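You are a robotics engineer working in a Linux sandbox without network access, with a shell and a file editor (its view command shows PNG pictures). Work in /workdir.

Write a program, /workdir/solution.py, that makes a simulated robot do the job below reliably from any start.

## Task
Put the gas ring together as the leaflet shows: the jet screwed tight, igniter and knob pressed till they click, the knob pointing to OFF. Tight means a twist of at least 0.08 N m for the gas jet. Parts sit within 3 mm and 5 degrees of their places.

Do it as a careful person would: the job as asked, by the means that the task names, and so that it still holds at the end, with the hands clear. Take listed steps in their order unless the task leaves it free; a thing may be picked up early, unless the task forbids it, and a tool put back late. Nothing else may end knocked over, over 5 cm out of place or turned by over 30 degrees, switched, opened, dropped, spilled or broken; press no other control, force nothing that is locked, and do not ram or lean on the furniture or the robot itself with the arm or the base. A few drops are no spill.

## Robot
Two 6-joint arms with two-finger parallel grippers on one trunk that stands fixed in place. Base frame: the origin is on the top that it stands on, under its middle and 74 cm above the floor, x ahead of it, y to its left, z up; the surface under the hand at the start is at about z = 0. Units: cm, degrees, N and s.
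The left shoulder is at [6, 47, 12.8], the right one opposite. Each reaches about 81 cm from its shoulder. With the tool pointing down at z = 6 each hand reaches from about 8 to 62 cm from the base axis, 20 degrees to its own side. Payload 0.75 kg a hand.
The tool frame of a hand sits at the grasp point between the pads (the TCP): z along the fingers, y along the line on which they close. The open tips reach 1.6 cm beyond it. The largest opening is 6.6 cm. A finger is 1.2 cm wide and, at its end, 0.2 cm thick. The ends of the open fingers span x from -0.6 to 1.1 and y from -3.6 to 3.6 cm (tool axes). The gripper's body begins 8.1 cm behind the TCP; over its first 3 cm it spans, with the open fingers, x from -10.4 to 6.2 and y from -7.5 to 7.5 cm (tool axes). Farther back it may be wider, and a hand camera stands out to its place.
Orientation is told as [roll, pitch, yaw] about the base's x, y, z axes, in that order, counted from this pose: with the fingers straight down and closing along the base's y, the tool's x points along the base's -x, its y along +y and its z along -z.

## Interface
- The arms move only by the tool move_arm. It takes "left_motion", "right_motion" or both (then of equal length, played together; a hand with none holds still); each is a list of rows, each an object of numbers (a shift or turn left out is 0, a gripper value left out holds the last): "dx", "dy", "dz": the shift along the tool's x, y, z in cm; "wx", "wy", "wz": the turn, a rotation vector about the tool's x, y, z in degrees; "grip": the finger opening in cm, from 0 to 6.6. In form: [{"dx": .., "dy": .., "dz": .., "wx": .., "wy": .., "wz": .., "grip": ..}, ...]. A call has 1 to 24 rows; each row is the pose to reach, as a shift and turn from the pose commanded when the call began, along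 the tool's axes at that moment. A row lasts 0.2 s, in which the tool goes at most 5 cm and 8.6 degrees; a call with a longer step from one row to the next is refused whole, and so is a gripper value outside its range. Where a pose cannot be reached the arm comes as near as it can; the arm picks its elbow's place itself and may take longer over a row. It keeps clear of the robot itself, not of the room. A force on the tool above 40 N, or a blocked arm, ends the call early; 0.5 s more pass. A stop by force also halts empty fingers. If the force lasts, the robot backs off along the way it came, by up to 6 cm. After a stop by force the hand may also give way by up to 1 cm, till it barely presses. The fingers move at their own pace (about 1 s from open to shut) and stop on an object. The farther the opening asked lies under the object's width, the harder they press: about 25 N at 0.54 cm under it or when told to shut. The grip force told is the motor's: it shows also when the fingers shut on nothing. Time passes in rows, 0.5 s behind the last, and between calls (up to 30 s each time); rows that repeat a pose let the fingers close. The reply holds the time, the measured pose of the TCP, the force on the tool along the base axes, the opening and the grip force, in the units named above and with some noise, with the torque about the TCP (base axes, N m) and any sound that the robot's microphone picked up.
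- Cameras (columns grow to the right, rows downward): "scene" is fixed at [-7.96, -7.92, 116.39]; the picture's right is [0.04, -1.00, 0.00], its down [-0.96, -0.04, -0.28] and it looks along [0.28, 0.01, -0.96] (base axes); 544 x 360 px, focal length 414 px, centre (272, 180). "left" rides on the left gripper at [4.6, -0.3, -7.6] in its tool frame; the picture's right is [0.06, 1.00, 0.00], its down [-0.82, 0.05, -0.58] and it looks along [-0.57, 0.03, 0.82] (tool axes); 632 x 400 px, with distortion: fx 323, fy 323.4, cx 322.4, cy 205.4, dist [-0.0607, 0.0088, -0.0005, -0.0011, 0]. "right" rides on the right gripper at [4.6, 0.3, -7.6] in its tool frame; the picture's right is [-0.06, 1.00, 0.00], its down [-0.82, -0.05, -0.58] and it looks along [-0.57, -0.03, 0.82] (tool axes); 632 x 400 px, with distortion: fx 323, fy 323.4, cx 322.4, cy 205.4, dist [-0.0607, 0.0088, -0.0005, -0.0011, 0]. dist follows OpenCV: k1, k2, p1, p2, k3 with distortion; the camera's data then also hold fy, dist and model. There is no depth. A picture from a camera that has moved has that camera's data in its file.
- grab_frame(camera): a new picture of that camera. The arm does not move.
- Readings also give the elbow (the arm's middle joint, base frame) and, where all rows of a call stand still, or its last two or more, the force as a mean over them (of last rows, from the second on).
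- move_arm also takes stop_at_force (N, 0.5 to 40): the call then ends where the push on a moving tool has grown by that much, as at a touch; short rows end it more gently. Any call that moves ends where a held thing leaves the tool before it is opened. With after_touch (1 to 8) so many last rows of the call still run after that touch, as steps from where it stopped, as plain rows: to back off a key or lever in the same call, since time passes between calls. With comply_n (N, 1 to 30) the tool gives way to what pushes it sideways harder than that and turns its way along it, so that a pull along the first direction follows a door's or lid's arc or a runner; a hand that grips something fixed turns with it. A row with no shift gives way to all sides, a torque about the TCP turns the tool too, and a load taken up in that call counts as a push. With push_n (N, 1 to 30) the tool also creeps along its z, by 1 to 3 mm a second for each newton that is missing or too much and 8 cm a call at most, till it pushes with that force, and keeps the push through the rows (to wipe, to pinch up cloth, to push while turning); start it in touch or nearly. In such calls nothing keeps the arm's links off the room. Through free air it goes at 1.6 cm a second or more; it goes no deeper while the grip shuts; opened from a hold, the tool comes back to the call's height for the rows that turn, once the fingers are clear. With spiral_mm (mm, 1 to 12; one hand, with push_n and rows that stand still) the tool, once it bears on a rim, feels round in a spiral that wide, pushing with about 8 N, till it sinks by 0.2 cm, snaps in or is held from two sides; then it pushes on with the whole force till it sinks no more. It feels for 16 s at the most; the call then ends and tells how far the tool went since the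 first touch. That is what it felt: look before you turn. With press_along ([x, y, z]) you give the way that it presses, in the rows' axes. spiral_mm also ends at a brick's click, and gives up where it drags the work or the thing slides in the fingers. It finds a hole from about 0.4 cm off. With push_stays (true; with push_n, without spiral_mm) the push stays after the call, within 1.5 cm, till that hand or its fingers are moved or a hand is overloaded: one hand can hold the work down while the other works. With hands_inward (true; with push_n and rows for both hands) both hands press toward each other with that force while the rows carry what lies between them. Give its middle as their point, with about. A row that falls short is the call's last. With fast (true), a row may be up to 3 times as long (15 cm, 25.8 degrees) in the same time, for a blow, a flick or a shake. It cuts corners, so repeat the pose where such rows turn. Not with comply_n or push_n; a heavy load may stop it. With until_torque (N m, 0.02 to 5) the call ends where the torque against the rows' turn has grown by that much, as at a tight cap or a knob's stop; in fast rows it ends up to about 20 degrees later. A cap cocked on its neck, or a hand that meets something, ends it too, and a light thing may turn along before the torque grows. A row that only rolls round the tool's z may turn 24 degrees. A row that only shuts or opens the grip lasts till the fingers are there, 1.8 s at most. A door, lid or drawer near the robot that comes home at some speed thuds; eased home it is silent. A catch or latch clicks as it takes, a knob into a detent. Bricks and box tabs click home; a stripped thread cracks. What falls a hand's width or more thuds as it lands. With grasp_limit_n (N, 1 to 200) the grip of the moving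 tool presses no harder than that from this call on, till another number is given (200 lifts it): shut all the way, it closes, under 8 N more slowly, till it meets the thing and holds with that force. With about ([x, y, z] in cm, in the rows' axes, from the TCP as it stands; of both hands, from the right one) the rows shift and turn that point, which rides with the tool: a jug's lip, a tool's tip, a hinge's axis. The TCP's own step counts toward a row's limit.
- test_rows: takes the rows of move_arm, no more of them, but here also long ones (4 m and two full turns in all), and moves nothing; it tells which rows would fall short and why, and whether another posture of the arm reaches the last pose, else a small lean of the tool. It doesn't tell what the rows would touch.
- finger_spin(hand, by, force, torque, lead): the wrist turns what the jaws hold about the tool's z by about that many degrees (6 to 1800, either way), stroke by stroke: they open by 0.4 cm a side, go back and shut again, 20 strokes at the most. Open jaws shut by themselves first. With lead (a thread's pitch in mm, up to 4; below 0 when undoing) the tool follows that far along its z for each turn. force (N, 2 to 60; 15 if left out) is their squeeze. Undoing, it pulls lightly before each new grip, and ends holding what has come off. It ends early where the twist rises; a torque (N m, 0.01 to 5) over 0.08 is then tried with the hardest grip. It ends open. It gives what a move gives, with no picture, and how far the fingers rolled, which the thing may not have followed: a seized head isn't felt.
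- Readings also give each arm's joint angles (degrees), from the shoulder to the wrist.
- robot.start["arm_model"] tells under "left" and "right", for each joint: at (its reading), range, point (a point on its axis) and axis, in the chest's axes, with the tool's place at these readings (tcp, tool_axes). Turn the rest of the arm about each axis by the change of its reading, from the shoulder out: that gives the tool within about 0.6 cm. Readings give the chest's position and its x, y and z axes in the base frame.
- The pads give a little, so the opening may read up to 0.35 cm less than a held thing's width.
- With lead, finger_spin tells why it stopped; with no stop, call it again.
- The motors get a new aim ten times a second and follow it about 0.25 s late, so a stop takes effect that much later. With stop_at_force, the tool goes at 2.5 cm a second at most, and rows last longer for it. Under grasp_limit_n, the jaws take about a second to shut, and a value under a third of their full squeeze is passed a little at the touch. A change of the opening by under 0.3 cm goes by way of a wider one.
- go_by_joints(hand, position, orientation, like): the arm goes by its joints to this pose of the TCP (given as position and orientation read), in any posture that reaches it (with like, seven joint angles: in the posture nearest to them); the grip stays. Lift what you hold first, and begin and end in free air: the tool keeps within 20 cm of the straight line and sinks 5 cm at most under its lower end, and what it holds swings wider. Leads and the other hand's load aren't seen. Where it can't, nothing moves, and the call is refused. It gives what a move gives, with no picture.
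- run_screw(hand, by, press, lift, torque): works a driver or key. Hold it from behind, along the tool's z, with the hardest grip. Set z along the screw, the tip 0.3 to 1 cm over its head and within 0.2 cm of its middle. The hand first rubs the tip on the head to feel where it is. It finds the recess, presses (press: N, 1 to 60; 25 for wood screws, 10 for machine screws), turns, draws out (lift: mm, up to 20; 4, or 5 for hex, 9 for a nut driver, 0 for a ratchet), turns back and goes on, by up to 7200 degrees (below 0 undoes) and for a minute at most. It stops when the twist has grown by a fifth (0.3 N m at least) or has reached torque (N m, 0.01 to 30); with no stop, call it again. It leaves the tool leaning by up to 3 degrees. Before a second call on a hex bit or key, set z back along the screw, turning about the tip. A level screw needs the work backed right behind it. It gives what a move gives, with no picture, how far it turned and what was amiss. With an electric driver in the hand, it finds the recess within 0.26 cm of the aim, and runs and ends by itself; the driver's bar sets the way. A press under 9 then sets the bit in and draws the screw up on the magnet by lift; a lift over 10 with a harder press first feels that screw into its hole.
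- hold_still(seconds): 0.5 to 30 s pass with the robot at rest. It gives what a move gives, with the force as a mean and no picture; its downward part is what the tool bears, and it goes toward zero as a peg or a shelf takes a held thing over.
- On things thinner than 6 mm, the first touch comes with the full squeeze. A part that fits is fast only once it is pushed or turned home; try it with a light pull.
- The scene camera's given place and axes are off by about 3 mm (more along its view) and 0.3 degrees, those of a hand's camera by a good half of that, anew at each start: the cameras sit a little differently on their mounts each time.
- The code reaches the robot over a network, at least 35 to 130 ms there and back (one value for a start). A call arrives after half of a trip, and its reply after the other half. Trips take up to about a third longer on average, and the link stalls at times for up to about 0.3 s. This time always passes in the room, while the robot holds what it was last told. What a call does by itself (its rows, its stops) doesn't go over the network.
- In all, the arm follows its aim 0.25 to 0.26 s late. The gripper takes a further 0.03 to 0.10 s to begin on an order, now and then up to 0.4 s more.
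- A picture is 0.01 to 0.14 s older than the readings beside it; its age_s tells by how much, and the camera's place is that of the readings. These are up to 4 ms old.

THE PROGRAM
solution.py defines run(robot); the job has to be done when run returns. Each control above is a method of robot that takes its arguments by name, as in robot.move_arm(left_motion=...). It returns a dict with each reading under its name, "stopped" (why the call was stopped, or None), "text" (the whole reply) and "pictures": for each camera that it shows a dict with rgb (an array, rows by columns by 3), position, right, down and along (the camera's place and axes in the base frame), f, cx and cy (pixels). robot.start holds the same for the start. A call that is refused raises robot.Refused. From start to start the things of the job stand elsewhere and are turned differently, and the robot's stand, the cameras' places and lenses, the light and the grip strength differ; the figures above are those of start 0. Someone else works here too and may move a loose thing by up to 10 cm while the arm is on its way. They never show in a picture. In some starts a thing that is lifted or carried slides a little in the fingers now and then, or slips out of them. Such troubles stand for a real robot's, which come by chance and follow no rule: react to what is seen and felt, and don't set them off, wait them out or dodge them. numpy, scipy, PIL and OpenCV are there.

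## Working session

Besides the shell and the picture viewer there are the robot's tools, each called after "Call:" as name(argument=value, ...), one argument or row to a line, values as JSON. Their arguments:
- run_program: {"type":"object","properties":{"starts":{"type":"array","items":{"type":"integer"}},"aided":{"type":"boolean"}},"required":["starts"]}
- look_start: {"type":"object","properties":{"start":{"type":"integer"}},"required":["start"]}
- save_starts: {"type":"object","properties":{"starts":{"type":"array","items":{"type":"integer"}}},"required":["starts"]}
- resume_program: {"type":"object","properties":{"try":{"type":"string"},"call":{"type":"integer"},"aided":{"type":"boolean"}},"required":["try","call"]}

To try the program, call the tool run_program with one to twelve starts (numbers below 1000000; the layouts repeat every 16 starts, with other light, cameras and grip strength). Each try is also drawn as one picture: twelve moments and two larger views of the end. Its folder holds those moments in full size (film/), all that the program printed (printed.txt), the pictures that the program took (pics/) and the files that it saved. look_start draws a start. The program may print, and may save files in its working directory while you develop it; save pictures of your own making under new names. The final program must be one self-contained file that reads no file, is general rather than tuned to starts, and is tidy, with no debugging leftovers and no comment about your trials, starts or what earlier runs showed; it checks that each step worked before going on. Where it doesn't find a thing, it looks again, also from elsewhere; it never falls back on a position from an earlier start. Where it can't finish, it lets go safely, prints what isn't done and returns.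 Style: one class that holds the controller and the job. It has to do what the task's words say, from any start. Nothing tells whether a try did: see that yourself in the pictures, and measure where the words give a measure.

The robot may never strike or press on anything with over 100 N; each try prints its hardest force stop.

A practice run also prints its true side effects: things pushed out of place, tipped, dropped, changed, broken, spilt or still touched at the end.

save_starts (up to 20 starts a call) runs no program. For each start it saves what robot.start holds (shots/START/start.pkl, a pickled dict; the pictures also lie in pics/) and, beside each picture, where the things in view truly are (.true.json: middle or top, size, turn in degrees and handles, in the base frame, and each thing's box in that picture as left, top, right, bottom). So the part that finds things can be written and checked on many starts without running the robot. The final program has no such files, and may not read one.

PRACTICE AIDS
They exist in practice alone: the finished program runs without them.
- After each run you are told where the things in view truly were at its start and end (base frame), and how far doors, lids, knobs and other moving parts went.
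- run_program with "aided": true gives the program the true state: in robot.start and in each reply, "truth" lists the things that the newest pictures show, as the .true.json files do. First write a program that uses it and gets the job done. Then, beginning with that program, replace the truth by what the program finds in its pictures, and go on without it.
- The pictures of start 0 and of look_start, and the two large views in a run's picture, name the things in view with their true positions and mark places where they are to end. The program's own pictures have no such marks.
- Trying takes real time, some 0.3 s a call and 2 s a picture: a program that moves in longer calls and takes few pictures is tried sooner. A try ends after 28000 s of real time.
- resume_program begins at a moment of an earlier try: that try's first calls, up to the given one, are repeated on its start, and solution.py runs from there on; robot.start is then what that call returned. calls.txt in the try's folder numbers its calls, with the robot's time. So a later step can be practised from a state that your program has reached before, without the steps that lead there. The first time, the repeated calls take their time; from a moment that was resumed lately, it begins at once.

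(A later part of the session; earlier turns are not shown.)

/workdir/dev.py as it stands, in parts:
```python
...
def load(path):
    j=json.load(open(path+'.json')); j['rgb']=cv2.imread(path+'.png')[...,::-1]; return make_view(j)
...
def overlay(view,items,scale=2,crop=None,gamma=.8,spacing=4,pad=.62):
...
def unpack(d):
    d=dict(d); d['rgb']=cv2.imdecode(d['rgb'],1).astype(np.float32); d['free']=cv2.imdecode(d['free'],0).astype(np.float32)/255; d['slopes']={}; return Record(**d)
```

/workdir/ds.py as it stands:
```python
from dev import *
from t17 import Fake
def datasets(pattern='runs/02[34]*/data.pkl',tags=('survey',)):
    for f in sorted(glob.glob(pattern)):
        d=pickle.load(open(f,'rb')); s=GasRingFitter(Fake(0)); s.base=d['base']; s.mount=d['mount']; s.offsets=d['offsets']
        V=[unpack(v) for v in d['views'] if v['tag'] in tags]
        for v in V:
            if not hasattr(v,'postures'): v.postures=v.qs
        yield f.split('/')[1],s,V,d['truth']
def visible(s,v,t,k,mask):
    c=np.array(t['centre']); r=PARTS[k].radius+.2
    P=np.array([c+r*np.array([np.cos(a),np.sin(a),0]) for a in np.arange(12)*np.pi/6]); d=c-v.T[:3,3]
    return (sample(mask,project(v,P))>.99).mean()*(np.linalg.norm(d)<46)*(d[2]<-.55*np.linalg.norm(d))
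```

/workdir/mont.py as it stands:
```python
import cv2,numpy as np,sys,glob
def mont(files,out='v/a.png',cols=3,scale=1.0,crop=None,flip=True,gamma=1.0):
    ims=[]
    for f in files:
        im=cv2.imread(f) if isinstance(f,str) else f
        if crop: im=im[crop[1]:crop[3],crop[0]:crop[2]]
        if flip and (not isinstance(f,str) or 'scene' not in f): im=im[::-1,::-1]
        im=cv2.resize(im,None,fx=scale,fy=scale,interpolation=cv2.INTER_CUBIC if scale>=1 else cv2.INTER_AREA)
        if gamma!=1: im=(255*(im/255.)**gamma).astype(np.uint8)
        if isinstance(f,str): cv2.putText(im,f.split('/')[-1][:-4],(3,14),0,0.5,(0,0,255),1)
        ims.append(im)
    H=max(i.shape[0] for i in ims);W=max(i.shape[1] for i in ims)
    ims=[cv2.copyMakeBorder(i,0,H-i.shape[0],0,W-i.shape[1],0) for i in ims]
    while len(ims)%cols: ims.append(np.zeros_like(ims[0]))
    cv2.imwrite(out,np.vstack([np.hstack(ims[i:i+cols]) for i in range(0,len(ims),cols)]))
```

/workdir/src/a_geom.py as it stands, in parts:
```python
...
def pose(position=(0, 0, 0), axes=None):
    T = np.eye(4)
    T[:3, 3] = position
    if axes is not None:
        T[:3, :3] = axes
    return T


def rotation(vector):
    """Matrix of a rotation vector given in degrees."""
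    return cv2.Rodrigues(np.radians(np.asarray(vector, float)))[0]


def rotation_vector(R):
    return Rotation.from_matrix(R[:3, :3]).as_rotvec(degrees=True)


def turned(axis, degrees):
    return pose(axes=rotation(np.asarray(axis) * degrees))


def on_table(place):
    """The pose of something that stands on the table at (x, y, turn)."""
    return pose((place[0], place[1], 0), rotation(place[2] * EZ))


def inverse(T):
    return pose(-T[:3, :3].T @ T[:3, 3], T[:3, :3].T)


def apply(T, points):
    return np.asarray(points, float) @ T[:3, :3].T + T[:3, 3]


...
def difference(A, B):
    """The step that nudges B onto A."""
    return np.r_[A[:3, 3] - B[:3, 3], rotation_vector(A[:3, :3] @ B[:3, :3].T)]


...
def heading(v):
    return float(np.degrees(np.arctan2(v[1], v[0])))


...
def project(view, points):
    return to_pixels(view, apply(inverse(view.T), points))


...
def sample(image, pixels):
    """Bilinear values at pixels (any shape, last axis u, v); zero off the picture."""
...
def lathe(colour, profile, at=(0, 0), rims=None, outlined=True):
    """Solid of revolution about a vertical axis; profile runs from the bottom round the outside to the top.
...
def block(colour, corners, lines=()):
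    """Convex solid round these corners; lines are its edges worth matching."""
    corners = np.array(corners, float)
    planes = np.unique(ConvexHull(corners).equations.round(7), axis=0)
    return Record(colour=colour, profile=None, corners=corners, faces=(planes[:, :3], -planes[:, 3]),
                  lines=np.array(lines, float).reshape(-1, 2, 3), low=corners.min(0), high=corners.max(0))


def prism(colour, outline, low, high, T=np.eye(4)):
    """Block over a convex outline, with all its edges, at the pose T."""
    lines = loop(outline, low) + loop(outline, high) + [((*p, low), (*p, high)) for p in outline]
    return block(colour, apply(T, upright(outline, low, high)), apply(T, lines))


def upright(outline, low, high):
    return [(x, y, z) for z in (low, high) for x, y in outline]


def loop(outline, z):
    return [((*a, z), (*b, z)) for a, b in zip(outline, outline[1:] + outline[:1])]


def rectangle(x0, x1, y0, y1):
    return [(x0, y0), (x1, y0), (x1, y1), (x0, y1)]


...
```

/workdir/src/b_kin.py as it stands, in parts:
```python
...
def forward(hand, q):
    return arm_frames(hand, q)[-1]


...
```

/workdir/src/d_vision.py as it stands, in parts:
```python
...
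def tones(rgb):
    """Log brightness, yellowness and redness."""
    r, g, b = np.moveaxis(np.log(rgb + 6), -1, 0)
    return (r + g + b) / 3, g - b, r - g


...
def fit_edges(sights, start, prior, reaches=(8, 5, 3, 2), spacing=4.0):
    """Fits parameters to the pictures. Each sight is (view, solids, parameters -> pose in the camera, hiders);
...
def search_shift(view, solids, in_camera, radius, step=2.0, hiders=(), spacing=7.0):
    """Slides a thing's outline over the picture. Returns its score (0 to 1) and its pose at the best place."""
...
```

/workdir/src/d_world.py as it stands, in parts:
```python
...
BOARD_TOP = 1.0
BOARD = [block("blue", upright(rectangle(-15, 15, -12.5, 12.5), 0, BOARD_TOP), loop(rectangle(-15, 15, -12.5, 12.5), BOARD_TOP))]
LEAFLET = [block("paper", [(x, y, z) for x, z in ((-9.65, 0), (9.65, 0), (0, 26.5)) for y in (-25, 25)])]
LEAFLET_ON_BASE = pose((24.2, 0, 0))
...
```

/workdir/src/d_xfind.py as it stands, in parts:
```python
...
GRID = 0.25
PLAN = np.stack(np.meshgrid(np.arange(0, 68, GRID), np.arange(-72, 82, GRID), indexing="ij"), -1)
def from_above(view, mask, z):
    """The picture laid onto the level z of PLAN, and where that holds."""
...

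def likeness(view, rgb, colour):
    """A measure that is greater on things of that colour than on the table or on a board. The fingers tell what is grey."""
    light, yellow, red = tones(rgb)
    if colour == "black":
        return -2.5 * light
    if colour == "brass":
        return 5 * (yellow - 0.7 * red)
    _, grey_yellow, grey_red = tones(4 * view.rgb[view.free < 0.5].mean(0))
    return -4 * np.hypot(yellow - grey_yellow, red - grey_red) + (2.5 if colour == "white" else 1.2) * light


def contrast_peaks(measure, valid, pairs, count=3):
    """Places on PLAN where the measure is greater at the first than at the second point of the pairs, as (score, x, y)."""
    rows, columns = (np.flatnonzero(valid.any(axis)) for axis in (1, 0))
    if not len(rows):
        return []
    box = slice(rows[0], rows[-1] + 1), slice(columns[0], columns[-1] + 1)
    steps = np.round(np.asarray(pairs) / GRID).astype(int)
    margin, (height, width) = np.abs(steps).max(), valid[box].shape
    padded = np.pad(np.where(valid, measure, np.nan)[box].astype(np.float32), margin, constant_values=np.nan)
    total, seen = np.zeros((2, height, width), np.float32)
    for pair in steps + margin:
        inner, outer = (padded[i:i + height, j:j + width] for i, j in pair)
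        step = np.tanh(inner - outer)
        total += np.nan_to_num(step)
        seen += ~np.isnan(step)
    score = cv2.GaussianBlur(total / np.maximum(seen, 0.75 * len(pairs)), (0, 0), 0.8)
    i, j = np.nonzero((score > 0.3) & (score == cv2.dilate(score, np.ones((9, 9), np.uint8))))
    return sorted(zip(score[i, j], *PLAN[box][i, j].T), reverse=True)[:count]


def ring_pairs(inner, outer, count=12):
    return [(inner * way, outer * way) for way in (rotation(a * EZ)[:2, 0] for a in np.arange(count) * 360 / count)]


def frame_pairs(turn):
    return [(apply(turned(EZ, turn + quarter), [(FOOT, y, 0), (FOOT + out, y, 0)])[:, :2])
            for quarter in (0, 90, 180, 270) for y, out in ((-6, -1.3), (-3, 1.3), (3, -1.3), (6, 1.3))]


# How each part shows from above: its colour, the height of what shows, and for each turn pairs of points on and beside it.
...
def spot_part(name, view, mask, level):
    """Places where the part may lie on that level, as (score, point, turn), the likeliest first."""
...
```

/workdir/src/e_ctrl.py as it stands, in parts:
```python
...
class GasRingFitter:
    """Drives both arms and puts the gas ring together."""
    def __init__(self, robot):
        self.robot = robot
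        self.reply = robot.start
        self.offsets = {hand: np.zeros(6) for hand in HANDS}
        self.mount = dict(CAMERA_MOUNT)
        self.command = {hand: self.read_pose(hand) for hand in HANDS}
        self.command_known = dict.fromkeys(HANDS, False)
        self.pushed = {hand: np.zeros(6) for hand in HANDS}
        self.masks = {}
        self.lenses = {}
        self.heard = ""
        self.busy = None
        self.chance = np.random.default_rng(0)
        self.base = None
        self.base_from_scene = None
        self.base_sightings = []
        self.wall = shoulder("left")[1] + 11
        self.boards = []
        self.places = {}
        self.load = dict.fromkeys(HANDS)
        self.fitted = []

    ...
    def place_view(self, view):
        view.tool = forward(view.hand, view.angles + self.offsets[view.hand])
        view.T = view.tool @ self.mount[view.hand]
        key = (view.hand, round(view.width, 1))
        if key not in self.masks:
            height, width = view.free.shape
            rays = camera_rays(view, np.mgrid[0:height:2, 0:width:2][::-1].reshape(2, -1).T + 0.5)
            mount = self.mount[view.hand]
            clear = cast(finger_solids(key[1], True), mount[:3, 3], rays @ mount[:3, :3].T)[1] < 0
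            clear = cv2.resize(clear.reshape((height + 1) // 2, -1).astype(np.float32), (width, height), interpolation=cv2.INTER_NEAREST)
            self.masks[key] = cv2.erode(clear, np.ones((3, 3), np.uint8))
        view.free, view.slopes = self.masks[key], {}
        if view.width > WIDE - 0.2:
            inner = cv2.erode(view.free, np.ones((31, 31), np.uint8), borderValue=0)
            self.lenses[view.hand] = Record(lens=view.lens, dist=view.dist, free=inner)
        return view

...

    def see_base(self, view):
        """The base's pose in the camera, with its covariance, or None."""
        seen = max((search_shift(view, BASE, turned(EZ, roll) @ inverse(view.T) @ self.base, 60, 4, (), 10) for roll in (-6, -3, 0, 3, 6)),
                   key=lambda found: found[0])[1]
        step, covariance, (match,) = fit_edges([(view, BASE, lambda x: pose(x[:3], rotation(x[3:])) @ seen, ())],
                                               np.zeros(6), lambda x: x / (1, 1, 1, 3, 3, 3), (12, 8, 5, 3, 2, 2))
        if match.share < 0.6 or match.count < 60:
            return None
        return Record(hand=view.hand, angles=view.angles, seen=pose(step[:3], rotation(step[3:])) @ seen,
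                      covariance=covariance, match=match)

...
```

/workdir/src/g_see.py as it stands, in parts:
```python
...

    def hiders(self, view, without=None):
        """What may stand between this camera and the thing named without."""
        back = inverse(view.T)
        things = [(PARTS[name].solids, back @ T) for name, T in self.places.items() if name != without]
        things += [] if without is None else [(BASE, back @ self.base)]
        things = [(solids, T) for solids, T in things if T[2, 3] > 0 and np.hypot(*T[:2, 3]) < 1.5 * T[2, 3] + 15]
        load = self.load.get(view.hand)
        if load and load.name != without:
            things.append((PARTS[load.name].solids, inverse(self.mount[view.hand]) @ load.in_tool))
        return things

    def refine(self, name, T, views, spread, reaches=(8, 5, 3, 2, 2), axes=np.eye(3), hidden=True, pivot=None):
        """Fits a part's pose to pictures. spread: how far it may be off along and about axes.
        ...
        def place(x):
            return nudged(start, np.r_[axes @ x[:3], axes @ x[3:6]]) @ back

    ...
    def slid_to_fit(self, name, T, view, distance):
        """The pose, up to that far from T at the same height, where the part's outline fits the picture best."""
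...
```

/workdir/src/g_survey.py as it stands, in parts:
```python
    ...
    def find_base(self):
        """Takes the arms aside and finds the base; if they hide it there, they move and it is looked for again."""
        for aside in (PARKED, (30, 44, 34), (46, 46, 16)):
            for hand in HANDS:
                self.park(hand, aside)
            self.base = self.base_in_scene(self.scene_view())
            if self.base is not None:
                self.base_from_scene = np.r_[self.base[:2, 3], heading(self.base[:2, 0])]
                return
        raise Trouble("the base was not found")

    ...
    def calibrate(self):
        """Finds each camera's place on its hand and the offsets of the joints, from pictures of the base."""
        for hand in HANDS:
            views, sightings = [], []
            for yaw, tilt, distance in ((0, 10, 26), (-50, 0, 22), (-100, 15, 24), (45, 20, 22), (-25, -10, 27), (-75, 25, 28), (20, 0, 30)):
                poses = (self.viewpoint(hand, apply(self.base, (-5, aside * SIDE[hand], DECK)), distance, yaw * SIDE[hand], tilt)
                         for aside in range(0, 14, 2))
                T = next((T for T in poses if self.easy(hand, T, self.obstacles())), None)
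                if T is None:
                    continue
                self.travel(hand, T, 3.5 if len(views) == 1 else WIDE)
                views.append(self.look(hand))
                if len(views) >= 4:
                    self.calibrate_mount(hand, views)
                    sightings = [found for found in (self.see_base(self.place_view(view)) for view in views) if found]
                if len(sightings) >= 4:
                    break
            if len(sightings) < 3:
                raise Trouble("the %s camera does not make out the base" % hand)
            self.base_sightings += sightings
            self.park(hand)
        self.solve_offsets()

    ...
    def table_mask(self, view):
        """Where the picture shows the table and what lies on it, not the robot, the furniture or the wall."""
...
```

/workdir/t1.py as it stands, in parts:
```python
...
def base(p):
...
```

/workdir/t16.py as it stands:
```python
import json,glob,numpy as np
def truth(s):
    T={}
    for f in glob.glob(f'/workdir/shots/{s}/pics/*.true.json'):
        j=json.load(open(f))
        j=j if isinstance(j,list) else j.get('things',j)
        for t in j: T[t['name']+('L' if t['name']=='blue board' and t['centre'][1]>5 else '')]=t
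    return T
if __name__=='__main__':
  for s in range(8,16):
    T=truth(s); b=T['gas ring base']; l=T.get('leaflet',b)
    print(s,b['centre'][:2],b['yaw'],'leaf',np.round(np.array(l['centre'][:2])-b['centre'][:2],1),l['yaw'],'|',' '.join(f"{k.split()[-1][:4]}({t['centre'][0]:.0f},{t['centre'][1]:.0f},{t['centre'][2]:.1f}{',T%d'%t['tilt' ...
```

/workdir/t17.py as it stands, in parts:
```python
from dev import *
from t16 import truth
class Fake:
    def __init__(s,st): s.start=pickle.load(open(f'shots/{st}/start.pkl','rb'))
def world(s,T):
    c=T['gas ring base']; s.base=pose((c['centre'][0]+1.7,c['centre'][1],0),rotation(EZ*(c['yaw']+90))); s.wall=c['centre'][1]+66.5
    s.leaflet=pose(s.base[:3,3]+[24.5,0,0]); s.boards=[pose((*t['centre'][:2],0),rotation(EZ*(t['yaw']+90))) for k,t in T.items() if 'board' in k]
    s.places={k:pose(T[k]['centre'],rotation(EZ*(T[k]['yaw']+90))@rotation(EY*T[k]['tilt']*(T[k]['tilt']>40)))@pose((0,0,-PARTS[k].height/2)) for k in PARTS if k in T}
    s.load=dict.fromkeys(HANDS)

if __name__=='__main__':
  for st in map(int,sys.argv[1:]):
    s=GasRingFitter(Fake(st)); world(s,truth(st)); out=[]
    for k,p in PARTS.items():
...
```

View /workdir/start0/pics/000_scene.png

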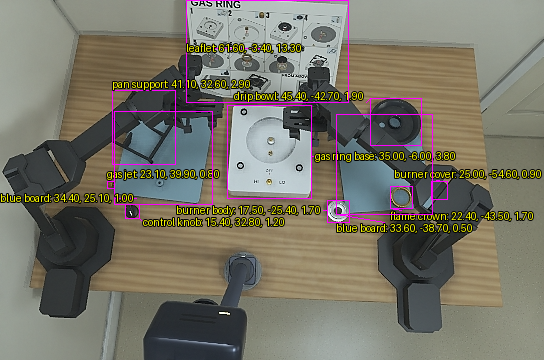

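```bash
cd /workdir; cat > t28.py <<'E'
from dev import *
from t16 import truth
ALL={s:truth(s) for s in range(16)}
for f in sorted(glob.glob('runs/*/data.pkl')):
    st=int(f.split('start')[1].split('/')[0])%16
    try: d=pickle.load(open(f,'rb'))
    except Exception: continue
    if isinstance(d,dict) and d.get('truth'):
        for k,t in d['truth'].items():
            if k not in ALL[st]: ALL[st][k]=t
pickle.dump(ALL,open('layouts.pkl','wb'))
for s,T in ALL.items():
    b=T['gas ring base']
    print(s,'base',b['centre'][:2],b['yaw']+90,' '.join(f"{k.split()[-1][:6]}({t['centre'][0]:.0f},{t['centre'][1]:.0f},{t['centre'][2]:.1f}{',T%d'%t['tilt'] if t['tilt'] else ''}{',y%d'%(t['yaw']+90) if 'board' in k else ''})" for k,t in T.items() if k not in('gas ring base','leaflet')))
E
python t28.py; ls runs
```

```text
0 base [35.0, -6.0] 0.0 bowl(45,-43,1.9) body(18,-25,1.7) crown(22,-44,1.7) cover(25,-55,0.9,T5) suppor(41,33,2.9,T3) jet(23,40,0.8,T89) knob(15,33,1.2) boardL(34,25,1.0,y-5) board(34,-39,0.5,y6) ignite(17,-2,1.7)
1 base [30.0, -6.0] 0.0 bowl(39,-44,1.9) body(13,-24,2.7) crown(30,-57,0.7) cover(10,-13,0.7) suppor(36,24,3.4) jet(16,16,0.9) knob(18,41,1.8,T22) boardL(32,26,1.0,y-13) board(28,-34,0.5,y6) ignite(14,24,1.7)
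2 base [35.0, 4.0] 0.0 bowl(49,-36,1.9) body(29,-32,2.7) crown(19,-21,1.3,T13) cover(22,-41,0.7) suppor(34,39,3.4) jet(16,24,0.9) ignite(31,19,1.7) knob(17,13,1.2) board(37,-28,0.5,y18) boardL(34,34,1.0,y-16)
3 base [35.0, -1.5] -2.0 bowl(36,-46,1.9) body(20,-32,2.7) crown(14,-11,0.7) cover(22,-46,1.7) suppor(37,29,3.4) ignite(45,14,0.5,T90) knob(21,15,1.2) board(34,-35,0.5,y8) boardL(33,30,1.0,y-5) jet(29,46,0.9,T143)
4 base [35.0, -6.0] 0.0 bowl(49,-40,1.9) body(15,-12,1.7) crown(18,-24,1.2,T11) cover(16,-35,0.7) suppor(44,30,2.9,T3) jet(17,20,0.9) knob(39,15,2.2) board(36,-35,0.5,y13) boardL(36,27,1.0,y-10) ignite(16,12,1.7)
5 base [34.3, 4.7] 0.0 bowl(35,-46,1.6,T7) body(50,-28,2.7) crown(21,-32,1.3,T13) cover(20,-24,1.7) suppor(34,34,3.4) jet(34,54,0.9) knob(46,46,2.2) boardL(38,37,1.0,y-24) board(37,-29,0.5,y24)
6 base [34.3, -6.2] 2.0 bowl(48,-42,1.9) body(32,-30,2.7) crown(20,-42,1.5,T17) cover(19,-34,1.7) suppor(40,29,3.4) jet(16,4,0.9) ignite(34,11,1.7) knob(14,28,1.2) boardL(34,26,1.0,y-13) board(36,-40,0.5,y13)
7 base [30.0, 4.0] 0.0 bowl(34,-21,1.9) body(24,-42,2.2,T57) crown(37,-36,1.7) cover(10,-9,0.7) suppor(32,28,3.4) jet(13,33,0.9) knob(25,49,1.9,T23) boardL(32,34,1.0,y-12) board(32,-26,0.5,y12) ignite(21,44,2.7)
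8 base [28.3, -6.3] -2.0 bowl(39,-47,1.9) body(21,-49,2.7) crown(24,-31,1.7) cover(14,-25,1.4,T19) suppor(37,30,2.9,T3) jet(33,10,0.9) knob(11,14,1.2) boardL(30,25,1.0,y0) board(29,-38,0.5,y3) ignite(20,35,2.7)
9 base [35.0, -6.0] 0.0 bowl(45,-46,1.9) body(25,-27,2.7) crown(10,-15,0.7) cover(20,-41,0.9,T5) suppor(44,26,3.4) knob(26,35,2.2) board(37,-36,0.5,y13) boardL(37,25,1.0,y-10) jet(20,17,1.9) ignite(22,39,1.7)
10 base [35.0, 4.0] 0.0 bowl(32,-19,1.9) body(13,-26,1.7) crown(18,-15,1.2,T12) cover(24,-41,1.7) suppor(39,31,3.4) jet(20,27,1.9) knob(21,44,2.2) boardL(35,33,1.0,y-4) board(34,-26,0.5,y12)
11 base [33.7, -6.4] -2.0 bowl(38,-30,1.9) body(31,-53,1.7) crown(20,-32,1.6,T19) cover(22,-52,0.9,T5) suppor(40,26,3.4) knob(25,36,2.2) board(36,-36,0.5,y7) boardL(36,28,1.0,y-9) ignite(29,44,1.7) jet(18,38,0.9)
12 base [35.0, -1.0] 0.0 bowl(40,-23,1.9) body(18,-29,1.7) crown(14,-14,0.7) cover(18,-38,0.7) suppor(36,28,3.4) jet(18,14,0.9) knob(25,48,1.2) board(36,-30,0.5,y9) boardL(34,31,1.0,y-4)
13 base [35.0, 9.0] 0.0 bowl(45,-25,1.9) body(16,-22,1.7) crown(31,-33,1.7) cover(21,-7,0.7) suppor(41,40,3.4) jet(16,35,0.9) ignite(38,26,1.7) knob(22,39,2.2) boardL(37,42,1.0,y-15) board(36,-20,0.5,y12)
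14 base [35.0, -5.8] -2.0 bowl(48,-41,1.9) body(30,-29,2.7) crown(19,-36,1.6,T19) cover(32,-47,1.7) suppor(42,28,2.9,T3) jet(40,12,1.9) knob(18,38,1.2) board(35,-36,0.5,y15) boardL(34,24,1.0,y-16) ignite(17,1,1.7)
15 base [33.8, 8.3] -1.0 bowl(52,-28,1.9) body(18,-17,1.7) crown(30,-11,1.7) cover(25,-36,1.7) suppor(38,36,3.4) jet(22,29,1.9) ignite(23,54,0.5,T90) knob(16,27,1.2) board(37,-22,0.5,y9) boardL(34,38,1.0,y-9)
002_start0
003_start0
004_start0
004_start12
004_start2
005_start15
005_start2
005_start7
006_start2
007_start2
008_start2
009_start2
010_start2
011_start2
012_start2
013_start2
014_start2
015_start2
016_start2
017_start2
018_start2
019_start2
020_start2
021_start2
022_start2
023_start16
023_start25
024_start19
024_start23
024_start24
024_start27
024_start30
024_start31
024_start33
024_start36
```

```bash
cd /workdir; cat > t29.py <<'E'
from ds import *
def tpose(k,t): return pose(t['centre'],rotation(EZ*(t['yaw']+90)))@pose((0,0,-PARTS[k].height/2))
for run,s,V,T in datasets():
    out=[]
    for i,v in enumerate(V[:10]):
        m=s.table_mask(v)
        for k in ('pan support','drip bowl'):
            if k in T and T[k]['tilt']<1 and visible(s,v,T[k],k,m)>.8:
                P=tpose(k,v.truth[k]); sc,P2=s.slid_to_fit(k,P,v,1.5); f=s.refine(k,P2,[v],(.5,.5,.5,1.5,1.5,3))
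                d=difference(f.T,P); out.append(f'{k[:3]}{v.hand[0]}{d[:3]}q{f.quality:.1f}')
    print(run[-2:],' '.join(out))
E
python t29.py
```

```text
16 drir[ 0.19 -0.23 -0.31]q0.6
25 drir[-0.44 -0.22 -0.1 ]q0.7 panl[-0.52 -0.16 -0.11]q0.9
19 
23 panl[-0.    0.16 -0.06]q0.9 panl[ 0.13  0.1  -0.15]q0.9
24 drir[-0.59  0.05  0.03]q0.8
27 drir[ 0.77  0.06 -0.22]q0.8 panl[ 0.02  0.17 -0.02]q0.9
30 drir[0.67 0.54 0.02]q0.6
31 
33 drir[-0.18 -0.13 -0.28]q0.8 drir[-0.22 -0.06 -0.32]q0.7
36 
```

```bash
cd /workdir; cat > t30.py <<'E'
from ds import *
ims=[]
for run,s,V,T in list(datasets())[:8:2]:
    acc=np.zeros(PLAN.shape[:2]+(3,)); w=np.zeros(PLAN.shape[:2])
    for v in V:
        rgb,ok=from_above(v,s.table_mask(v),1.0); d=np.linalg.norm(np.dstack([PLAN,np.ones(PLAN.shape[:2])])-v.T[:3,3],axis=2); k=ok*(30/d)**8
        acc+=rgb*k[...,None]; w+=k
    im=(acc/np.maximum(w,1e-9)[...,None])[::-1,::-1,::-1].astype(np.uint8); ims.append(im)
mont(ims,'v/a.png',2,1.0,flip=False)
E
python t30.py
```

```text
(no output)
```

View /workdir/v/a.png

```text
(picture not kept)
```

```bash
cd /workdir
cat > t31.py <<'E'
from ds import *
ims=[]
for run,s,V,T in datasets():
    acc=np.zeros(PLAN.shape[:2]); w=np.zeros(PLAN.shape[:2])
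    for v in V:
        rgb,ok=from_above(v,s.table_mask(v),1.0); d=np.linalg.norm(np.dstack([PLAN,np.ones(PLAN.shape[:2])])-v.T[:3,3],axis=2); k=ok*(30/d)**6
        l,y,r=tones(rgb); _,gy,gr=tones(4*v.rgb[v.free<.5].mean(0))
        acc+=(y+r-gy-gr)*k; w+=k
    m=acc/np.maximum(w,1e-9)
    b=T['blue boardL']; B=on_table((*b['centre'][:2],b['yaw']+90))
    P=apply(B,[(x,y,0) for x in range(-12,13,2) for y in range(-10,11,2)]); ij=np.round((P[:,:2]-PLAN[0,0])/GRID).astype(int)
    print(run,'grey',round(gy+gr,2),'boardL',np.percentile(m[ij[:,0],ij[:,1]],[10,50,90]),'all',np.percentile(m[w>0],[5,30,50,70,95]),'wall',np.median(m[:,-30:][w[:,-30:]>0]))
    ims.append(cv2.applyColorMap(np.clip((m+.6)*160,0,255).astype(np.uint8),cv2.COLORMAP_JET)[::-1,::-1]*(w>0)[::-1,::-1,None].astype(np.uint8))
mont(ims,'v/a.png',3,.6,flip=False)
E
python t31.py
```

```text
023_start16 grey 0.05 boardL [-0.34 -0.33 -0.24] all [-0.34  0.04  0.31  0.36  0.42] wall 0.03403782844543457
023_start25 grey 0.16 boardL [-0.37 -0.36 -0.25] all [-0.36  0.04  0.29  0.35  0.46] wall 0.03714015292974587
024_start19 grey 0.17 boardL [-0.27 -0.24  0.  ] all [-0.3   0.05  0.35  0.39  0.48] wall 0.03130197525024414
024_start23 grey 0.17 boardL [-0.44 -0.35 -0.25] all [-0.36  0.01  0.29  0.39  0.48] wall 0.0017333030700683594
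024_start24 grey 0.19 boardL [-0.31 -0.3  -0.25] all [-0.3   0.04  0.33  0.41  0.45] wall 0.026945114135742188
024_start27 grey 0.07 boardL [-0.35 -0.34 -0.22] all [-0.34  0.04  0.31  0.38  0.44] wall 0.011927127838134766
024_start30 grey 0.25 boardL [-0.34 -0.33 -0.23] all [-0.33  0.03  0.33  0.39  0.44] wall 0.022878408432006836
024_start31 grey 0.15 boardL [-0.3  -0.27  0.  ] all [-0.33  0.08  0.34  0.39  0.44] wall 0.06965303421020508
024_start33 grey 0.19 boardL [-0.34 -0.32 -0.11] all [-0.34  0.03  0.33  0.38  0.43] wall 0.05672049522399902
024_start36 grey 0.33 boardL [-0.36 -0.35 -0.2 ] all [-0.35  0.    0.35  0.39  0.45] wall 0.007442255622033525
```

View /workdir/v/a.png

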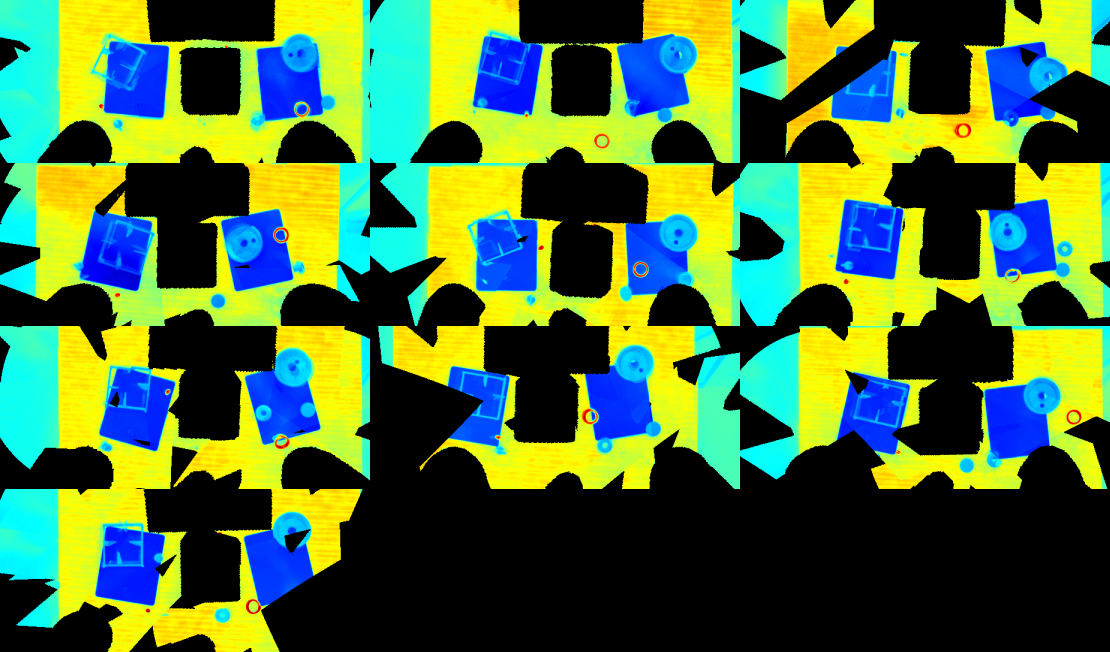

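```bash
cd /workdir; python - <<'E'
import re
p='src/d_world.py'; s=open(p).read()
s=s.replace('''BOARD = [block("blue", upright(rectangle(-15, 15, -12.5, 12.5), 0, BOARD_TOP), loop(rectangle(-15, 15, -12.5, 12.5), BOARD_TOP))]
''','''BOARD_HALF = np.array([15.0, 12.5])
BOARD = [prism("blue", rectangle(-BOARD_HALF[0], BOARD_HALF[0], -BOARD_HALF[1], BOARD_HALF[1]), 0, BOARD_TOP)]
''')
open(p,'w').write(s)
p='src/d_xfind.py'; s=open(p).read()
s=s.replace('''def likeness(view, rgb, colour):
    """A measure that is greater on things of that colour than on the table or on a board. The fingers tell what is grey."""
    light, yellow, red = tones(rgb)
    if colour == "black":
        return -2.5 * light
    if colour == "brass":
        return 5 * (yellow - 0.7 * red)
    _, grey_yellow, grey_red = tones(4 * view.rgb[view.free < 0.5].mean(0))
    return -4 * np.hypot(yellow - grey_yellow, red - grey_red) + (2.5 if colour == "white" else 1.2) * light
''','''def likeness(view, rgb, colour):
    """A measure that is greater on things of that colour than on the table or on a board."""
    light, yellow, red = np.array(tones(rgb)) - view.grey[:, None, None]
    return {"black": -2.5 * light, "brass": 5 * (yellow - 0.7 * red), "white": 2.5 * light - 4 * np.hypot(yellow, red),
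            "steel": 1.2 * light - 4 * np.hypot(yellow, red), "blue": -4 * (yellow + red)}[colour]


def blueness(views, z):
    """The level z of PLAN, from 1 on a board to -1 on wood; 0 where it is grey or no picture shows it."""
    total, count = np.zeros((2, *PLAN.shape[:2]), np.float32)
    for view in views:
        rgb, valid = from_above(view, view.table, z)
        total += valid * np.clip(likeness(view, rgb, "blue"), -1, 1)
        count += valid
    return total / np.maximum(count, 1)


def spot_boards(blue):
    """Poses of the board-sized blue rectangles."""
    blue, boards, middle = blue.copy(), [], np.array(blue.shape[::-1]) / 2
    while True:
        found = []
        for turn in range(-90, 90, 2):
            warp = cv2.getRotationMatrix2D(middle, -turn, 1)
            warp[:, 2] += 350 - middle
            mean = cv2.blur(cv2.warpAffine(blue, warp, (700, 700)), tuple(int(size) for size in 2 * BOARD_HALF[::-1] / GRID))
            _, score, _, pixel = cv2.minMaxLoc(mean)
            found.append((score, *(PLAN[0, 0] + GRID * (cv2.invertAffineTransform(warp) @ (*pixel, 1))[::-1]), turn))
        score, *place = max(found)
        if score < 0.25:
            return boards
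        boards.append(on_table(place))
        blue[np.all(np.abs((PLAN - place[:2]) @ boards[-1][:2, :2]) < BOARD_HALF + 1, 2)] = -1


def wood_ends(blue):
    """The y at which the table ends on the left, as far as the pictures show it."""
    wood = np.mean(blue[PLAN[:, 0, 0] > 20] < -0.6, 0)
    return float(PLAN[0, np.flatnonzero(wood > 0.1)[-1], 1])
''')
open(p,'w').write(s)
p='src/e_ctrl.py'; s=open(p).read()
s=s.replace('''        view.free, view.slopes = self.masks[key], {}
''','''        view.free, view.slopes = self.masks[key], {}
        view.grey = np.array(tones(4 * view.rgb[view.free < 0.5].mean(0)))
''')
a=s.index('    def see_base(self, view):')
s=s[:a]+'''    def sighting(self, view, number, search):
        """What a picture tells of the base (number 0) or of a board: its pose in the camera with the covariance, or None."""
        solids, seen = BOARD if number else BASE, inverse(view.T) @ [self.base, *self.boards][number]
        if search:
            seen = max((search_shift(view, solids, turned(EZ, roll) @ seen, 60, 4, (), 10) for roll in (-6, -3, 0, 3, 6)),
                       key=lambda found: found[0])[1]
        step, covariance, (match,) = fit_edges([(view, solids, lambda x: pose(x[:3], rotation(x[3:])) @ seen, self.hiders(view, number))],
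                                               np.zeros(6), lambda x: x / (1, 1, 1, 3, 3, 3), (12, 8, 5, 3, 2, 2))
        if match.share < 0.6 or match.count < (30 if number else 60):
            return None
        return Record(number=number, hand=view.hand, angles=view.angles, seen=pose(step[:3], rotation(step[3:])) @ seen,
                      covariance=covariance, match=match)

    def solve_offsets(self):
        """The joint offsets of both arms, and the places of the base and the boards, that explain all sightings best."""
        slack = np.diag(np.square([0.04, 0.04, 0.04, 0.12, 0.12, 0.12]))
        scales = [np.linalg.inv(np.linalg.cholesky(s.covariance + slack)) for s in self.sightings]
        start = np.concatenate([self.offsets["left"], self.offsets["right"],
                                *((*T[:2, 3], heading(T[:2, 0])) for T in [self.base, *self.boards])])

        def misses(x):
            things = [on_table(place) for place in x[12:].reshape(-1, 3)]
            out = [x[:12] / np.tile([1.0, 0.5, 1.0, 2.5, 2.0, 3.5], 2), x[12:15] - self.base_from_scene, (x - start)[15:] / 3]
            for s, scale in zip(self.sightings, scales):
                camera = forward(s.hand, s.angles + (x[:6] if s.hand == "left" else x[6:12])) @ self.mount[s.hand]
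                off = inverse(camera) @ things[s.number] @ inverse(s.seen)
                out.append(scale @ np.r_[off[:3, 3], rotation_vector(off)])
            return np.concatenate(out)

        x = least_squares(misses, start, loss="soft_l1", f_scale=2.0).x
        self.offsets = {"left": x[:6], "right": x[6:12]}
        self.base, *self.boards = (on_table(place) for place in x[12:].reshape(-1, 3))
'''
s=s.replace('self.base_sightings = []','self.sightings = []')
open(p,'w').write(s)
p='src/g_survey.py'; s=open(p).read()
s=s.replace('self.see_base(self.place_view(view))','self.sighting(self.place_view(view), 0, True)').replace('self.base_sightings','self.sightings')
open(p,'w').write(s)
p='src/g_see.py'; s=open(p).read()
s=s.replace('''        """What may stand between this camera and the thing named without."""''','''        """What may stand between this camera and the thing named without (0: the base)."""''').replace('def hiders(self, view, without=None):','def hiders(self, view, without=0):').replace('[] if without is None else [(BASE','[] if without == 0 else [(BASE')
open(p,'w').write(s)
E
cat > ds.py <<'E'
from dev import *
from t17 import Fake
def datasets(pattern='runs/02[34]*/data.pkl',tags=('survey',)):
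    for f in sorted(glob.glob(pattern)):
        d=pickle.load(open(f,'rb')); s=GasRingFitter(Fake(0)); s.base=d['base']; s.mount=d['mount']; s.offsets=d['offsets']
        V=[unpack(v) for v in d['views'] if v['tag'] in tags]
        for v in V:
            if not hasattr(v,'postures'): v.postures=v.qs
            s.place_view(v); v.table=s.table_mask(v)
        yield f.split('/')[1],s,V,d['truth']
def visible(s,v,t,k,mask):
    c=np.array(t['centre']); r=PARTS[k].radius+.2
    P=np.array([c+r*np.array([np.cos(a),np.sin(a),0]) for a in np.arange(12)*np.pi/6]); d=c-v.T[:3,3]
    return (sample(mask,project(v,P))>.99).mean()*(np.linalg.norm(d)<46)*(d[2]<-.55*np.linalg.norm(d))
def tpose(k,t): return pose(t['centre'],rotation(EZ*(t['yaw']+90)))@pose((0,0,-PARTS[k].height/2))
def tboard(t): return on_table((*t['centre'][:2],t['yaw']+90))
def tbase(T): c=T['gas ring base']; return on_table((c['centre'][0],c['centre'][1],c['yaw']+90))@pose((1.7,0,0))
E
cat > t32.py <<'E'
from ds import *
def errs(s,V,T):
    E=[]
    for v in V:
        s.place_view(v)
        for k in ('pan support','drip bowl','flame crown','burner body','control knob'):
            if k in T and T[k]['tilt']<1 and visible(s,v,T[k],k,v.table)>.8:
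                P=tpose(k,v.truth[k]); sc,P2=s.slid_to_fit(k,P,v,1.5); f=s.refine(k,P2,[v],(.5,.5,.5 if PARTS[k].radius>5 else .02,1.5,1.5,3))
                if f.quality>.5: E.append(difference(f.T,P)[:3])
    return np.array(E).reshape(-1,3)
A=[];B=[]
for run,s,V,T in datasets(tags=('calib','survey')):
    S=[v for v in V if v.tag=='survey'][:10]; t=time.time()
    s.base_from_scene=np.r_[tbase(T)[:2,3]+(.2,-.2),heading(tbase(T)[:2,0])]
    s.sightings=[f for f in (s.sighting(v,0,True) for v in V if v.tag=='calib') if f]; s.solve_offsets(); e0=errs(s,S,T); t=time.time()
    blue=blueness(S,1.0); s.boards=spot_boards(blue); w=wood_ends(blueness(S,0)); t1=time.time()-t
    tb=lambda b: difference(b,tboard(T['blue boardL' if b[1,3]>5 else 'blue board']))[[0,1,5]]
    d0=[tb(b) for b in s.boards]
    for v in S: s.place_view(v)
    new=[f for f in (s.sighting(Record(**{**vars(v),'free':v.table if n else v.free}),n,False) for v in S for n in range(1+len(s.boards))) if f]
    s.sightings+=new; s.solve_offsets(); t2=time.time()-t; e1=errs(s,S,T); A.append(e0); B.append(e1)
    print(run[-2:],'wall',round(w-tbase(T)[1,3],1),*d0,'->',*[tb(b) for b in s.boards],''.join(str(f.number) for f in new),'err',np.abs(e0).max(0),np.abs(e1).max(0),round(t1,1),round(t2,1))
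print(np.vstack(A).std(0),np.vstack(B).std(0))
E
python t32.py
```

```text
16 wall 64.2 [ 0.5  -0.11  1.  ] [ 0.22 -0.06  0.  ] -> [ 0.76 -0.28  0.37] [ 0.01 -0.18  0.02] 210101012011 err [0.37 0.27 0.3 ] [0.56 0.28 0.26] 0.8 1.7
25 wall 63.5 [-0.4  -0.22  0.  ] [-0.35 -0.16 -1.  ] -> [-0.07 -0.2   0.06] [-0.72 -0.49 -0.52] 2110102 err [0.51 0.35 0.1 ] [0.59 0.44 0.12] 0.7 1.6
19 wall 67.6 [-0.18  0.17  0.  ] [0.07 0.2  1.  ] -> [-0.15  0.04 -0.02] [ 0.07 -0.13  0.17] 01022121 err [0.22 0.34 0.  ] [0.16 0.29 0.  ] 0.7 1.6
23 wall 73.0 [0.15 0.11 0.  ] [0.22 0.37 0.  ] -> [ 0.4   0.27 -0.23] [ 0.01 -0.04 -0.41] 2121122 err [0.13 0.15 0.15] [0.41 0.19 0.12] 0.7 1.5
24 wall 65.1 [-0.2  0.4  0. ] [-0.21  0.28 -1.  ] -> [ 0.04 -0.31 -0.65] [-0.46 -0.04  0.21] 212011 err [0.58 0.3  0.03] [0.74 0.21 0.07] 0.9 1.9
27 wall 64.7 [0.16 0.05 1.  ] [0.62 0.34 1.  ] -> [0.21 0.53 0.81] [1.1  0.07 0.7 ] 021122011 err [0.85 0.15 0.22] [1.23 0.46 0.07] 0.8 1.8
30 wall 64.1 [-0.33  0.52  0.  ] [0.66 0.54 1.  ] -> [0.12 0.38 0.14] [0.67 0.36 0.33] 0211 err [0.66 0.59 0.02] [0.73 0.41 0.09] 0.8 1.6
31 wall 64.7 [0.12 0.36 1.  ] [ 0.36  0.51 -1.  ] -> [ 0.28  0.15 -0.02] [ 0.37  0.2  -0.74] 0102220101 err [0.23 0.36 0.  ] [0.23 0.2  0.  ] 1.1 2.2
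33 wall 64.5 [-0.15 -0.06  0.  ] [-0.09  0.01  1.  ] -> [-0.09  0.08  0.44] [-0.22  0.21  1.  ] 1022101 err [0.28 0.12 0.32] [0.07 0.08 0.08] 1.1 2.2
36 wall 64.5 [-0.32  0.55  0.  ] [0.56 0.56 1.  ] -> [-0.05  0.65  0.55] [0.59 0.38 0.15] 02110 err [0.25 0.51 0.  ] [0.35 0.54 0.  ] 1.2 2.3
[0.35 0.22 0.09] [0.41 0.23 0.06]
```

```bash
cd /workdir; python - <<'E'
p='src/e_ctrl.py'; s=open(p).read()
a=s.index('    def sighting(self, view, number, search):')
s=s[:a]+'''    def see_base(self, view):
        """The base's pose in the camera, with its covariance, or None."""
        seen = max((search_shift(view, BASE, turned(EZ, roll) @ inverse(view.T) @ self.base, 60, 4, (), 10) for roll in (-6, -3, 0, 3, 6)),
                   key=lambda found: found[0])[1]
        step, covariance, (match,) = fit_edges([(view, BASE, lambda x: pose(x[:3], rotation(x[3:])) @ seen, ())],
                                               np.zeros(6), lambda x: x / (1, 1, 1, 3, 3, 3), (12, 8, 5, 3, 2, 2))
        if match.share < 0.6 or match.count < 60:
            return None
        return Record(hand=view.hand, angles=view.angles, seen=pose(step[:3], rotation(step[3:])) @ seen, covariance=covariance)

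    def solve_offsets(self, sightings):
        """The joint offsets of both arms and the base's place that explain all sightings of the base best."""
        slack = np.diag(np.square([0.04, 0.04, 0.04, 0.12, 0.12, 0.12]))
        scales = [np.linalg.inv(np.linalg.cholesky(s.covariance + slack)) for s in sightings]
        start = np.r_[np.zeros(12), self.base[:2, 3], heading(self.base[:2, 0])]
        spread = np.r_[np.tile([1.0, 0.5, 1.0, 2.5, 2.0, 3.5], 2), 1.0, 1.0, 1.0]

        def misses(x):
            out = [(x - start) / spread]
            for s, scale in zip(sightings, scales):
                camera = forward(s.hand, s.angles + (x[:6] if s.hand == "left" else x[6:12])) @ self.mount[s.hand]
                off = inverse(camera) @ on_table(x[12:]) @ inverse(s.seen)
                out.append(scale @ np.r_[off[:3, 3], rotation_vector(off)])
            return np.concatenate(out)

        x = least_squares(misses, start, loss="soft_l1", f_scale=2.0).x
        self.offsets, self.base = {"left": x[:6], "right": x[6:12]}, on_table(x[12:])
'''
s=s.replace('        self.base_from_scene = None\n        self.sightings = []\n','')
open(p,'w').write(s)
p='src/g_survey.py'; s=open(p).read()
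s=s.replace('self.sighting(self.place_view(view), 0, True)','self.see_base(self.place_view(view))').replace('            self.sightings += sightings\n','            both += sightings\n').replace('self.solve_offsets()','self.solve_offsets(both)')
s=s.replace('''from pictures of the base."""
        for hand in HANDS:''','''from pictures of the base."""
        both = []
        for hand in HANDS:''').replace('                self.base_from_scene = np.r_[self.base[:2, 3], heading(self.base[:2, 0])]\n','')
open(p,'w').write(s)
p='src/g_see.py'; s=open(p).read()
s=s.replace('named without (0: the base).','named without.').replace('without=0','without=None').replace('[] if without == 0 else [(BASE','[] if without is None else [(BASE')
open(p,'w').write(s)
p='src/d_xfind.py'; s=open(p).read()
a=s.index('def wood_ends'); b=s.index('def contrast_peaks')
s=s[:a]+'''def wood_ends(blue):
    """The y at which the table ends on the left, as far as the pictures show it."""
    far = blue[PLAN[:, 0, 0] > 20][:, PLAN[0, :, 1] > 50]
    evidence = np.sum(far < -0.6, 0) - 2 * np.sum((np.abs(far) < 0.4) & (far != 0), 0)
    return 50 + GRID * float(np.argmax(np.cumsum(evidence)))


'''+s[b:]
open(p,'w').write(s)
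E
cat > t33.py <<'E'
from ds import *
import collections
R=[]
for run,s,V,T in datasets():
    S=V[:10]; s.boards=spot_boards(blueness(S,1.0)); print(run,round(wood_ends(blueness(S,0))-tbase(T)[1,3],1),end='; ')
    for i,v in enumerate(S):
        for k in PARTS:
            for sc,p,turn in spot_part(k,v,v.table,.5):
                if sc>=.55: R.append(dict(run=run,i=i,k=k,sc=sc,p=p,turn=turn,true=k in T and np.linalg.norm(p[:2]-T[k]['centre'][:2])<2.5))
pickle.dump(R,open('R.pkl','wb'))
print()
for k in PARTS: print(k,'true',np.sort([r['sc'] for r in R if r['k']==k and r['true']])[:8],sum(r['k']==k and r['true'] for r in R),'false',np.sort([r['sc'] for r in R if r['k']==k and not r['true']])[::-1][:8],sum(r['k']==k and not r['true'] for r in R))
E
python t33.py
```

```text
023_start16 63.5; 023_start25 63.5; 024_start19 67.3; 024_start23 63.8; 024_start24 64.9; 024_start27 64.2; 024_start30 63.9; 024_start31 64.5; 024_start33 63.8; 024_start36 64.0; 
gas jet true [0.58 0.85 0.9  0.92 0.93 0.94 0.94 0.94] 15 false [0.82 0.82 0.82 0.81 0.81 0.8  0.8  0.79] 58
drip bowl true [0.57 0.62 0.64 0.65 0.67 0.68 0.69 0.7 ] 22 false [0.72 0.69 0.65 0.57 0.55] 5
igniter true [0.6  0.65 0.76 0.78 0.78 0.79 0.86 0.87] 15 false [0.97 0.97 0.96 0.92 0.91 0.9  0.89 0.88] 139
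burner body true [0.55 0.56 0.58 0.59 0.62 0.66 0.7  0.72] 15 false [] 0
flame crown true [0.74 0.78 0.82 0.84 0.86 0.87 0.87 0.87] 17 false [] 0
burner cover true [0.63 0.68 0.69 0.73 0.74 0.79 0.81 0.82] 20 false [0.88 0.83 0.81 0.81 0.8  0.79 0.78 0.77] 121
pan support true [0.58 0.61 0.64 0.66 0.66 0.67 0.69 0.7 ] 17 false [0.6] 1
control knob true [0.76 0.83 0.87 0.88 0.89 0.92 0.92 0.92] 17 false [0.95 0.92 0.88 0.87 0.87 0.86 0.86 0.86] 167
```

```bash
cd /workdir; cat > t34.py <<'E'
from ds import *
ims=[]
for run,s,V,T in datasets(tags=('survey','calib')):
    B=tboard(T['blue boardL']); c=apply(B,(-10,0,1.5))
    ok=[v for v in V if sample(v.table,project(v,c[None]))[0]>.99]
    if not ok: continue
    v=min(ok,key=lambda v: np.linalg.norm(v.T[:3,3]-c))
    ims.append(overlay(v,[([lathe('blue',[(0.4,1),(1.1,1),(1.1,2),(0.4,2)],(-10,0))],B)],crop=200,pad=1.3,spacing=9))
mont(ims,'v/a.png',5,1.0,flip=False)
E
python t34.py
```

```text
(no output)
```

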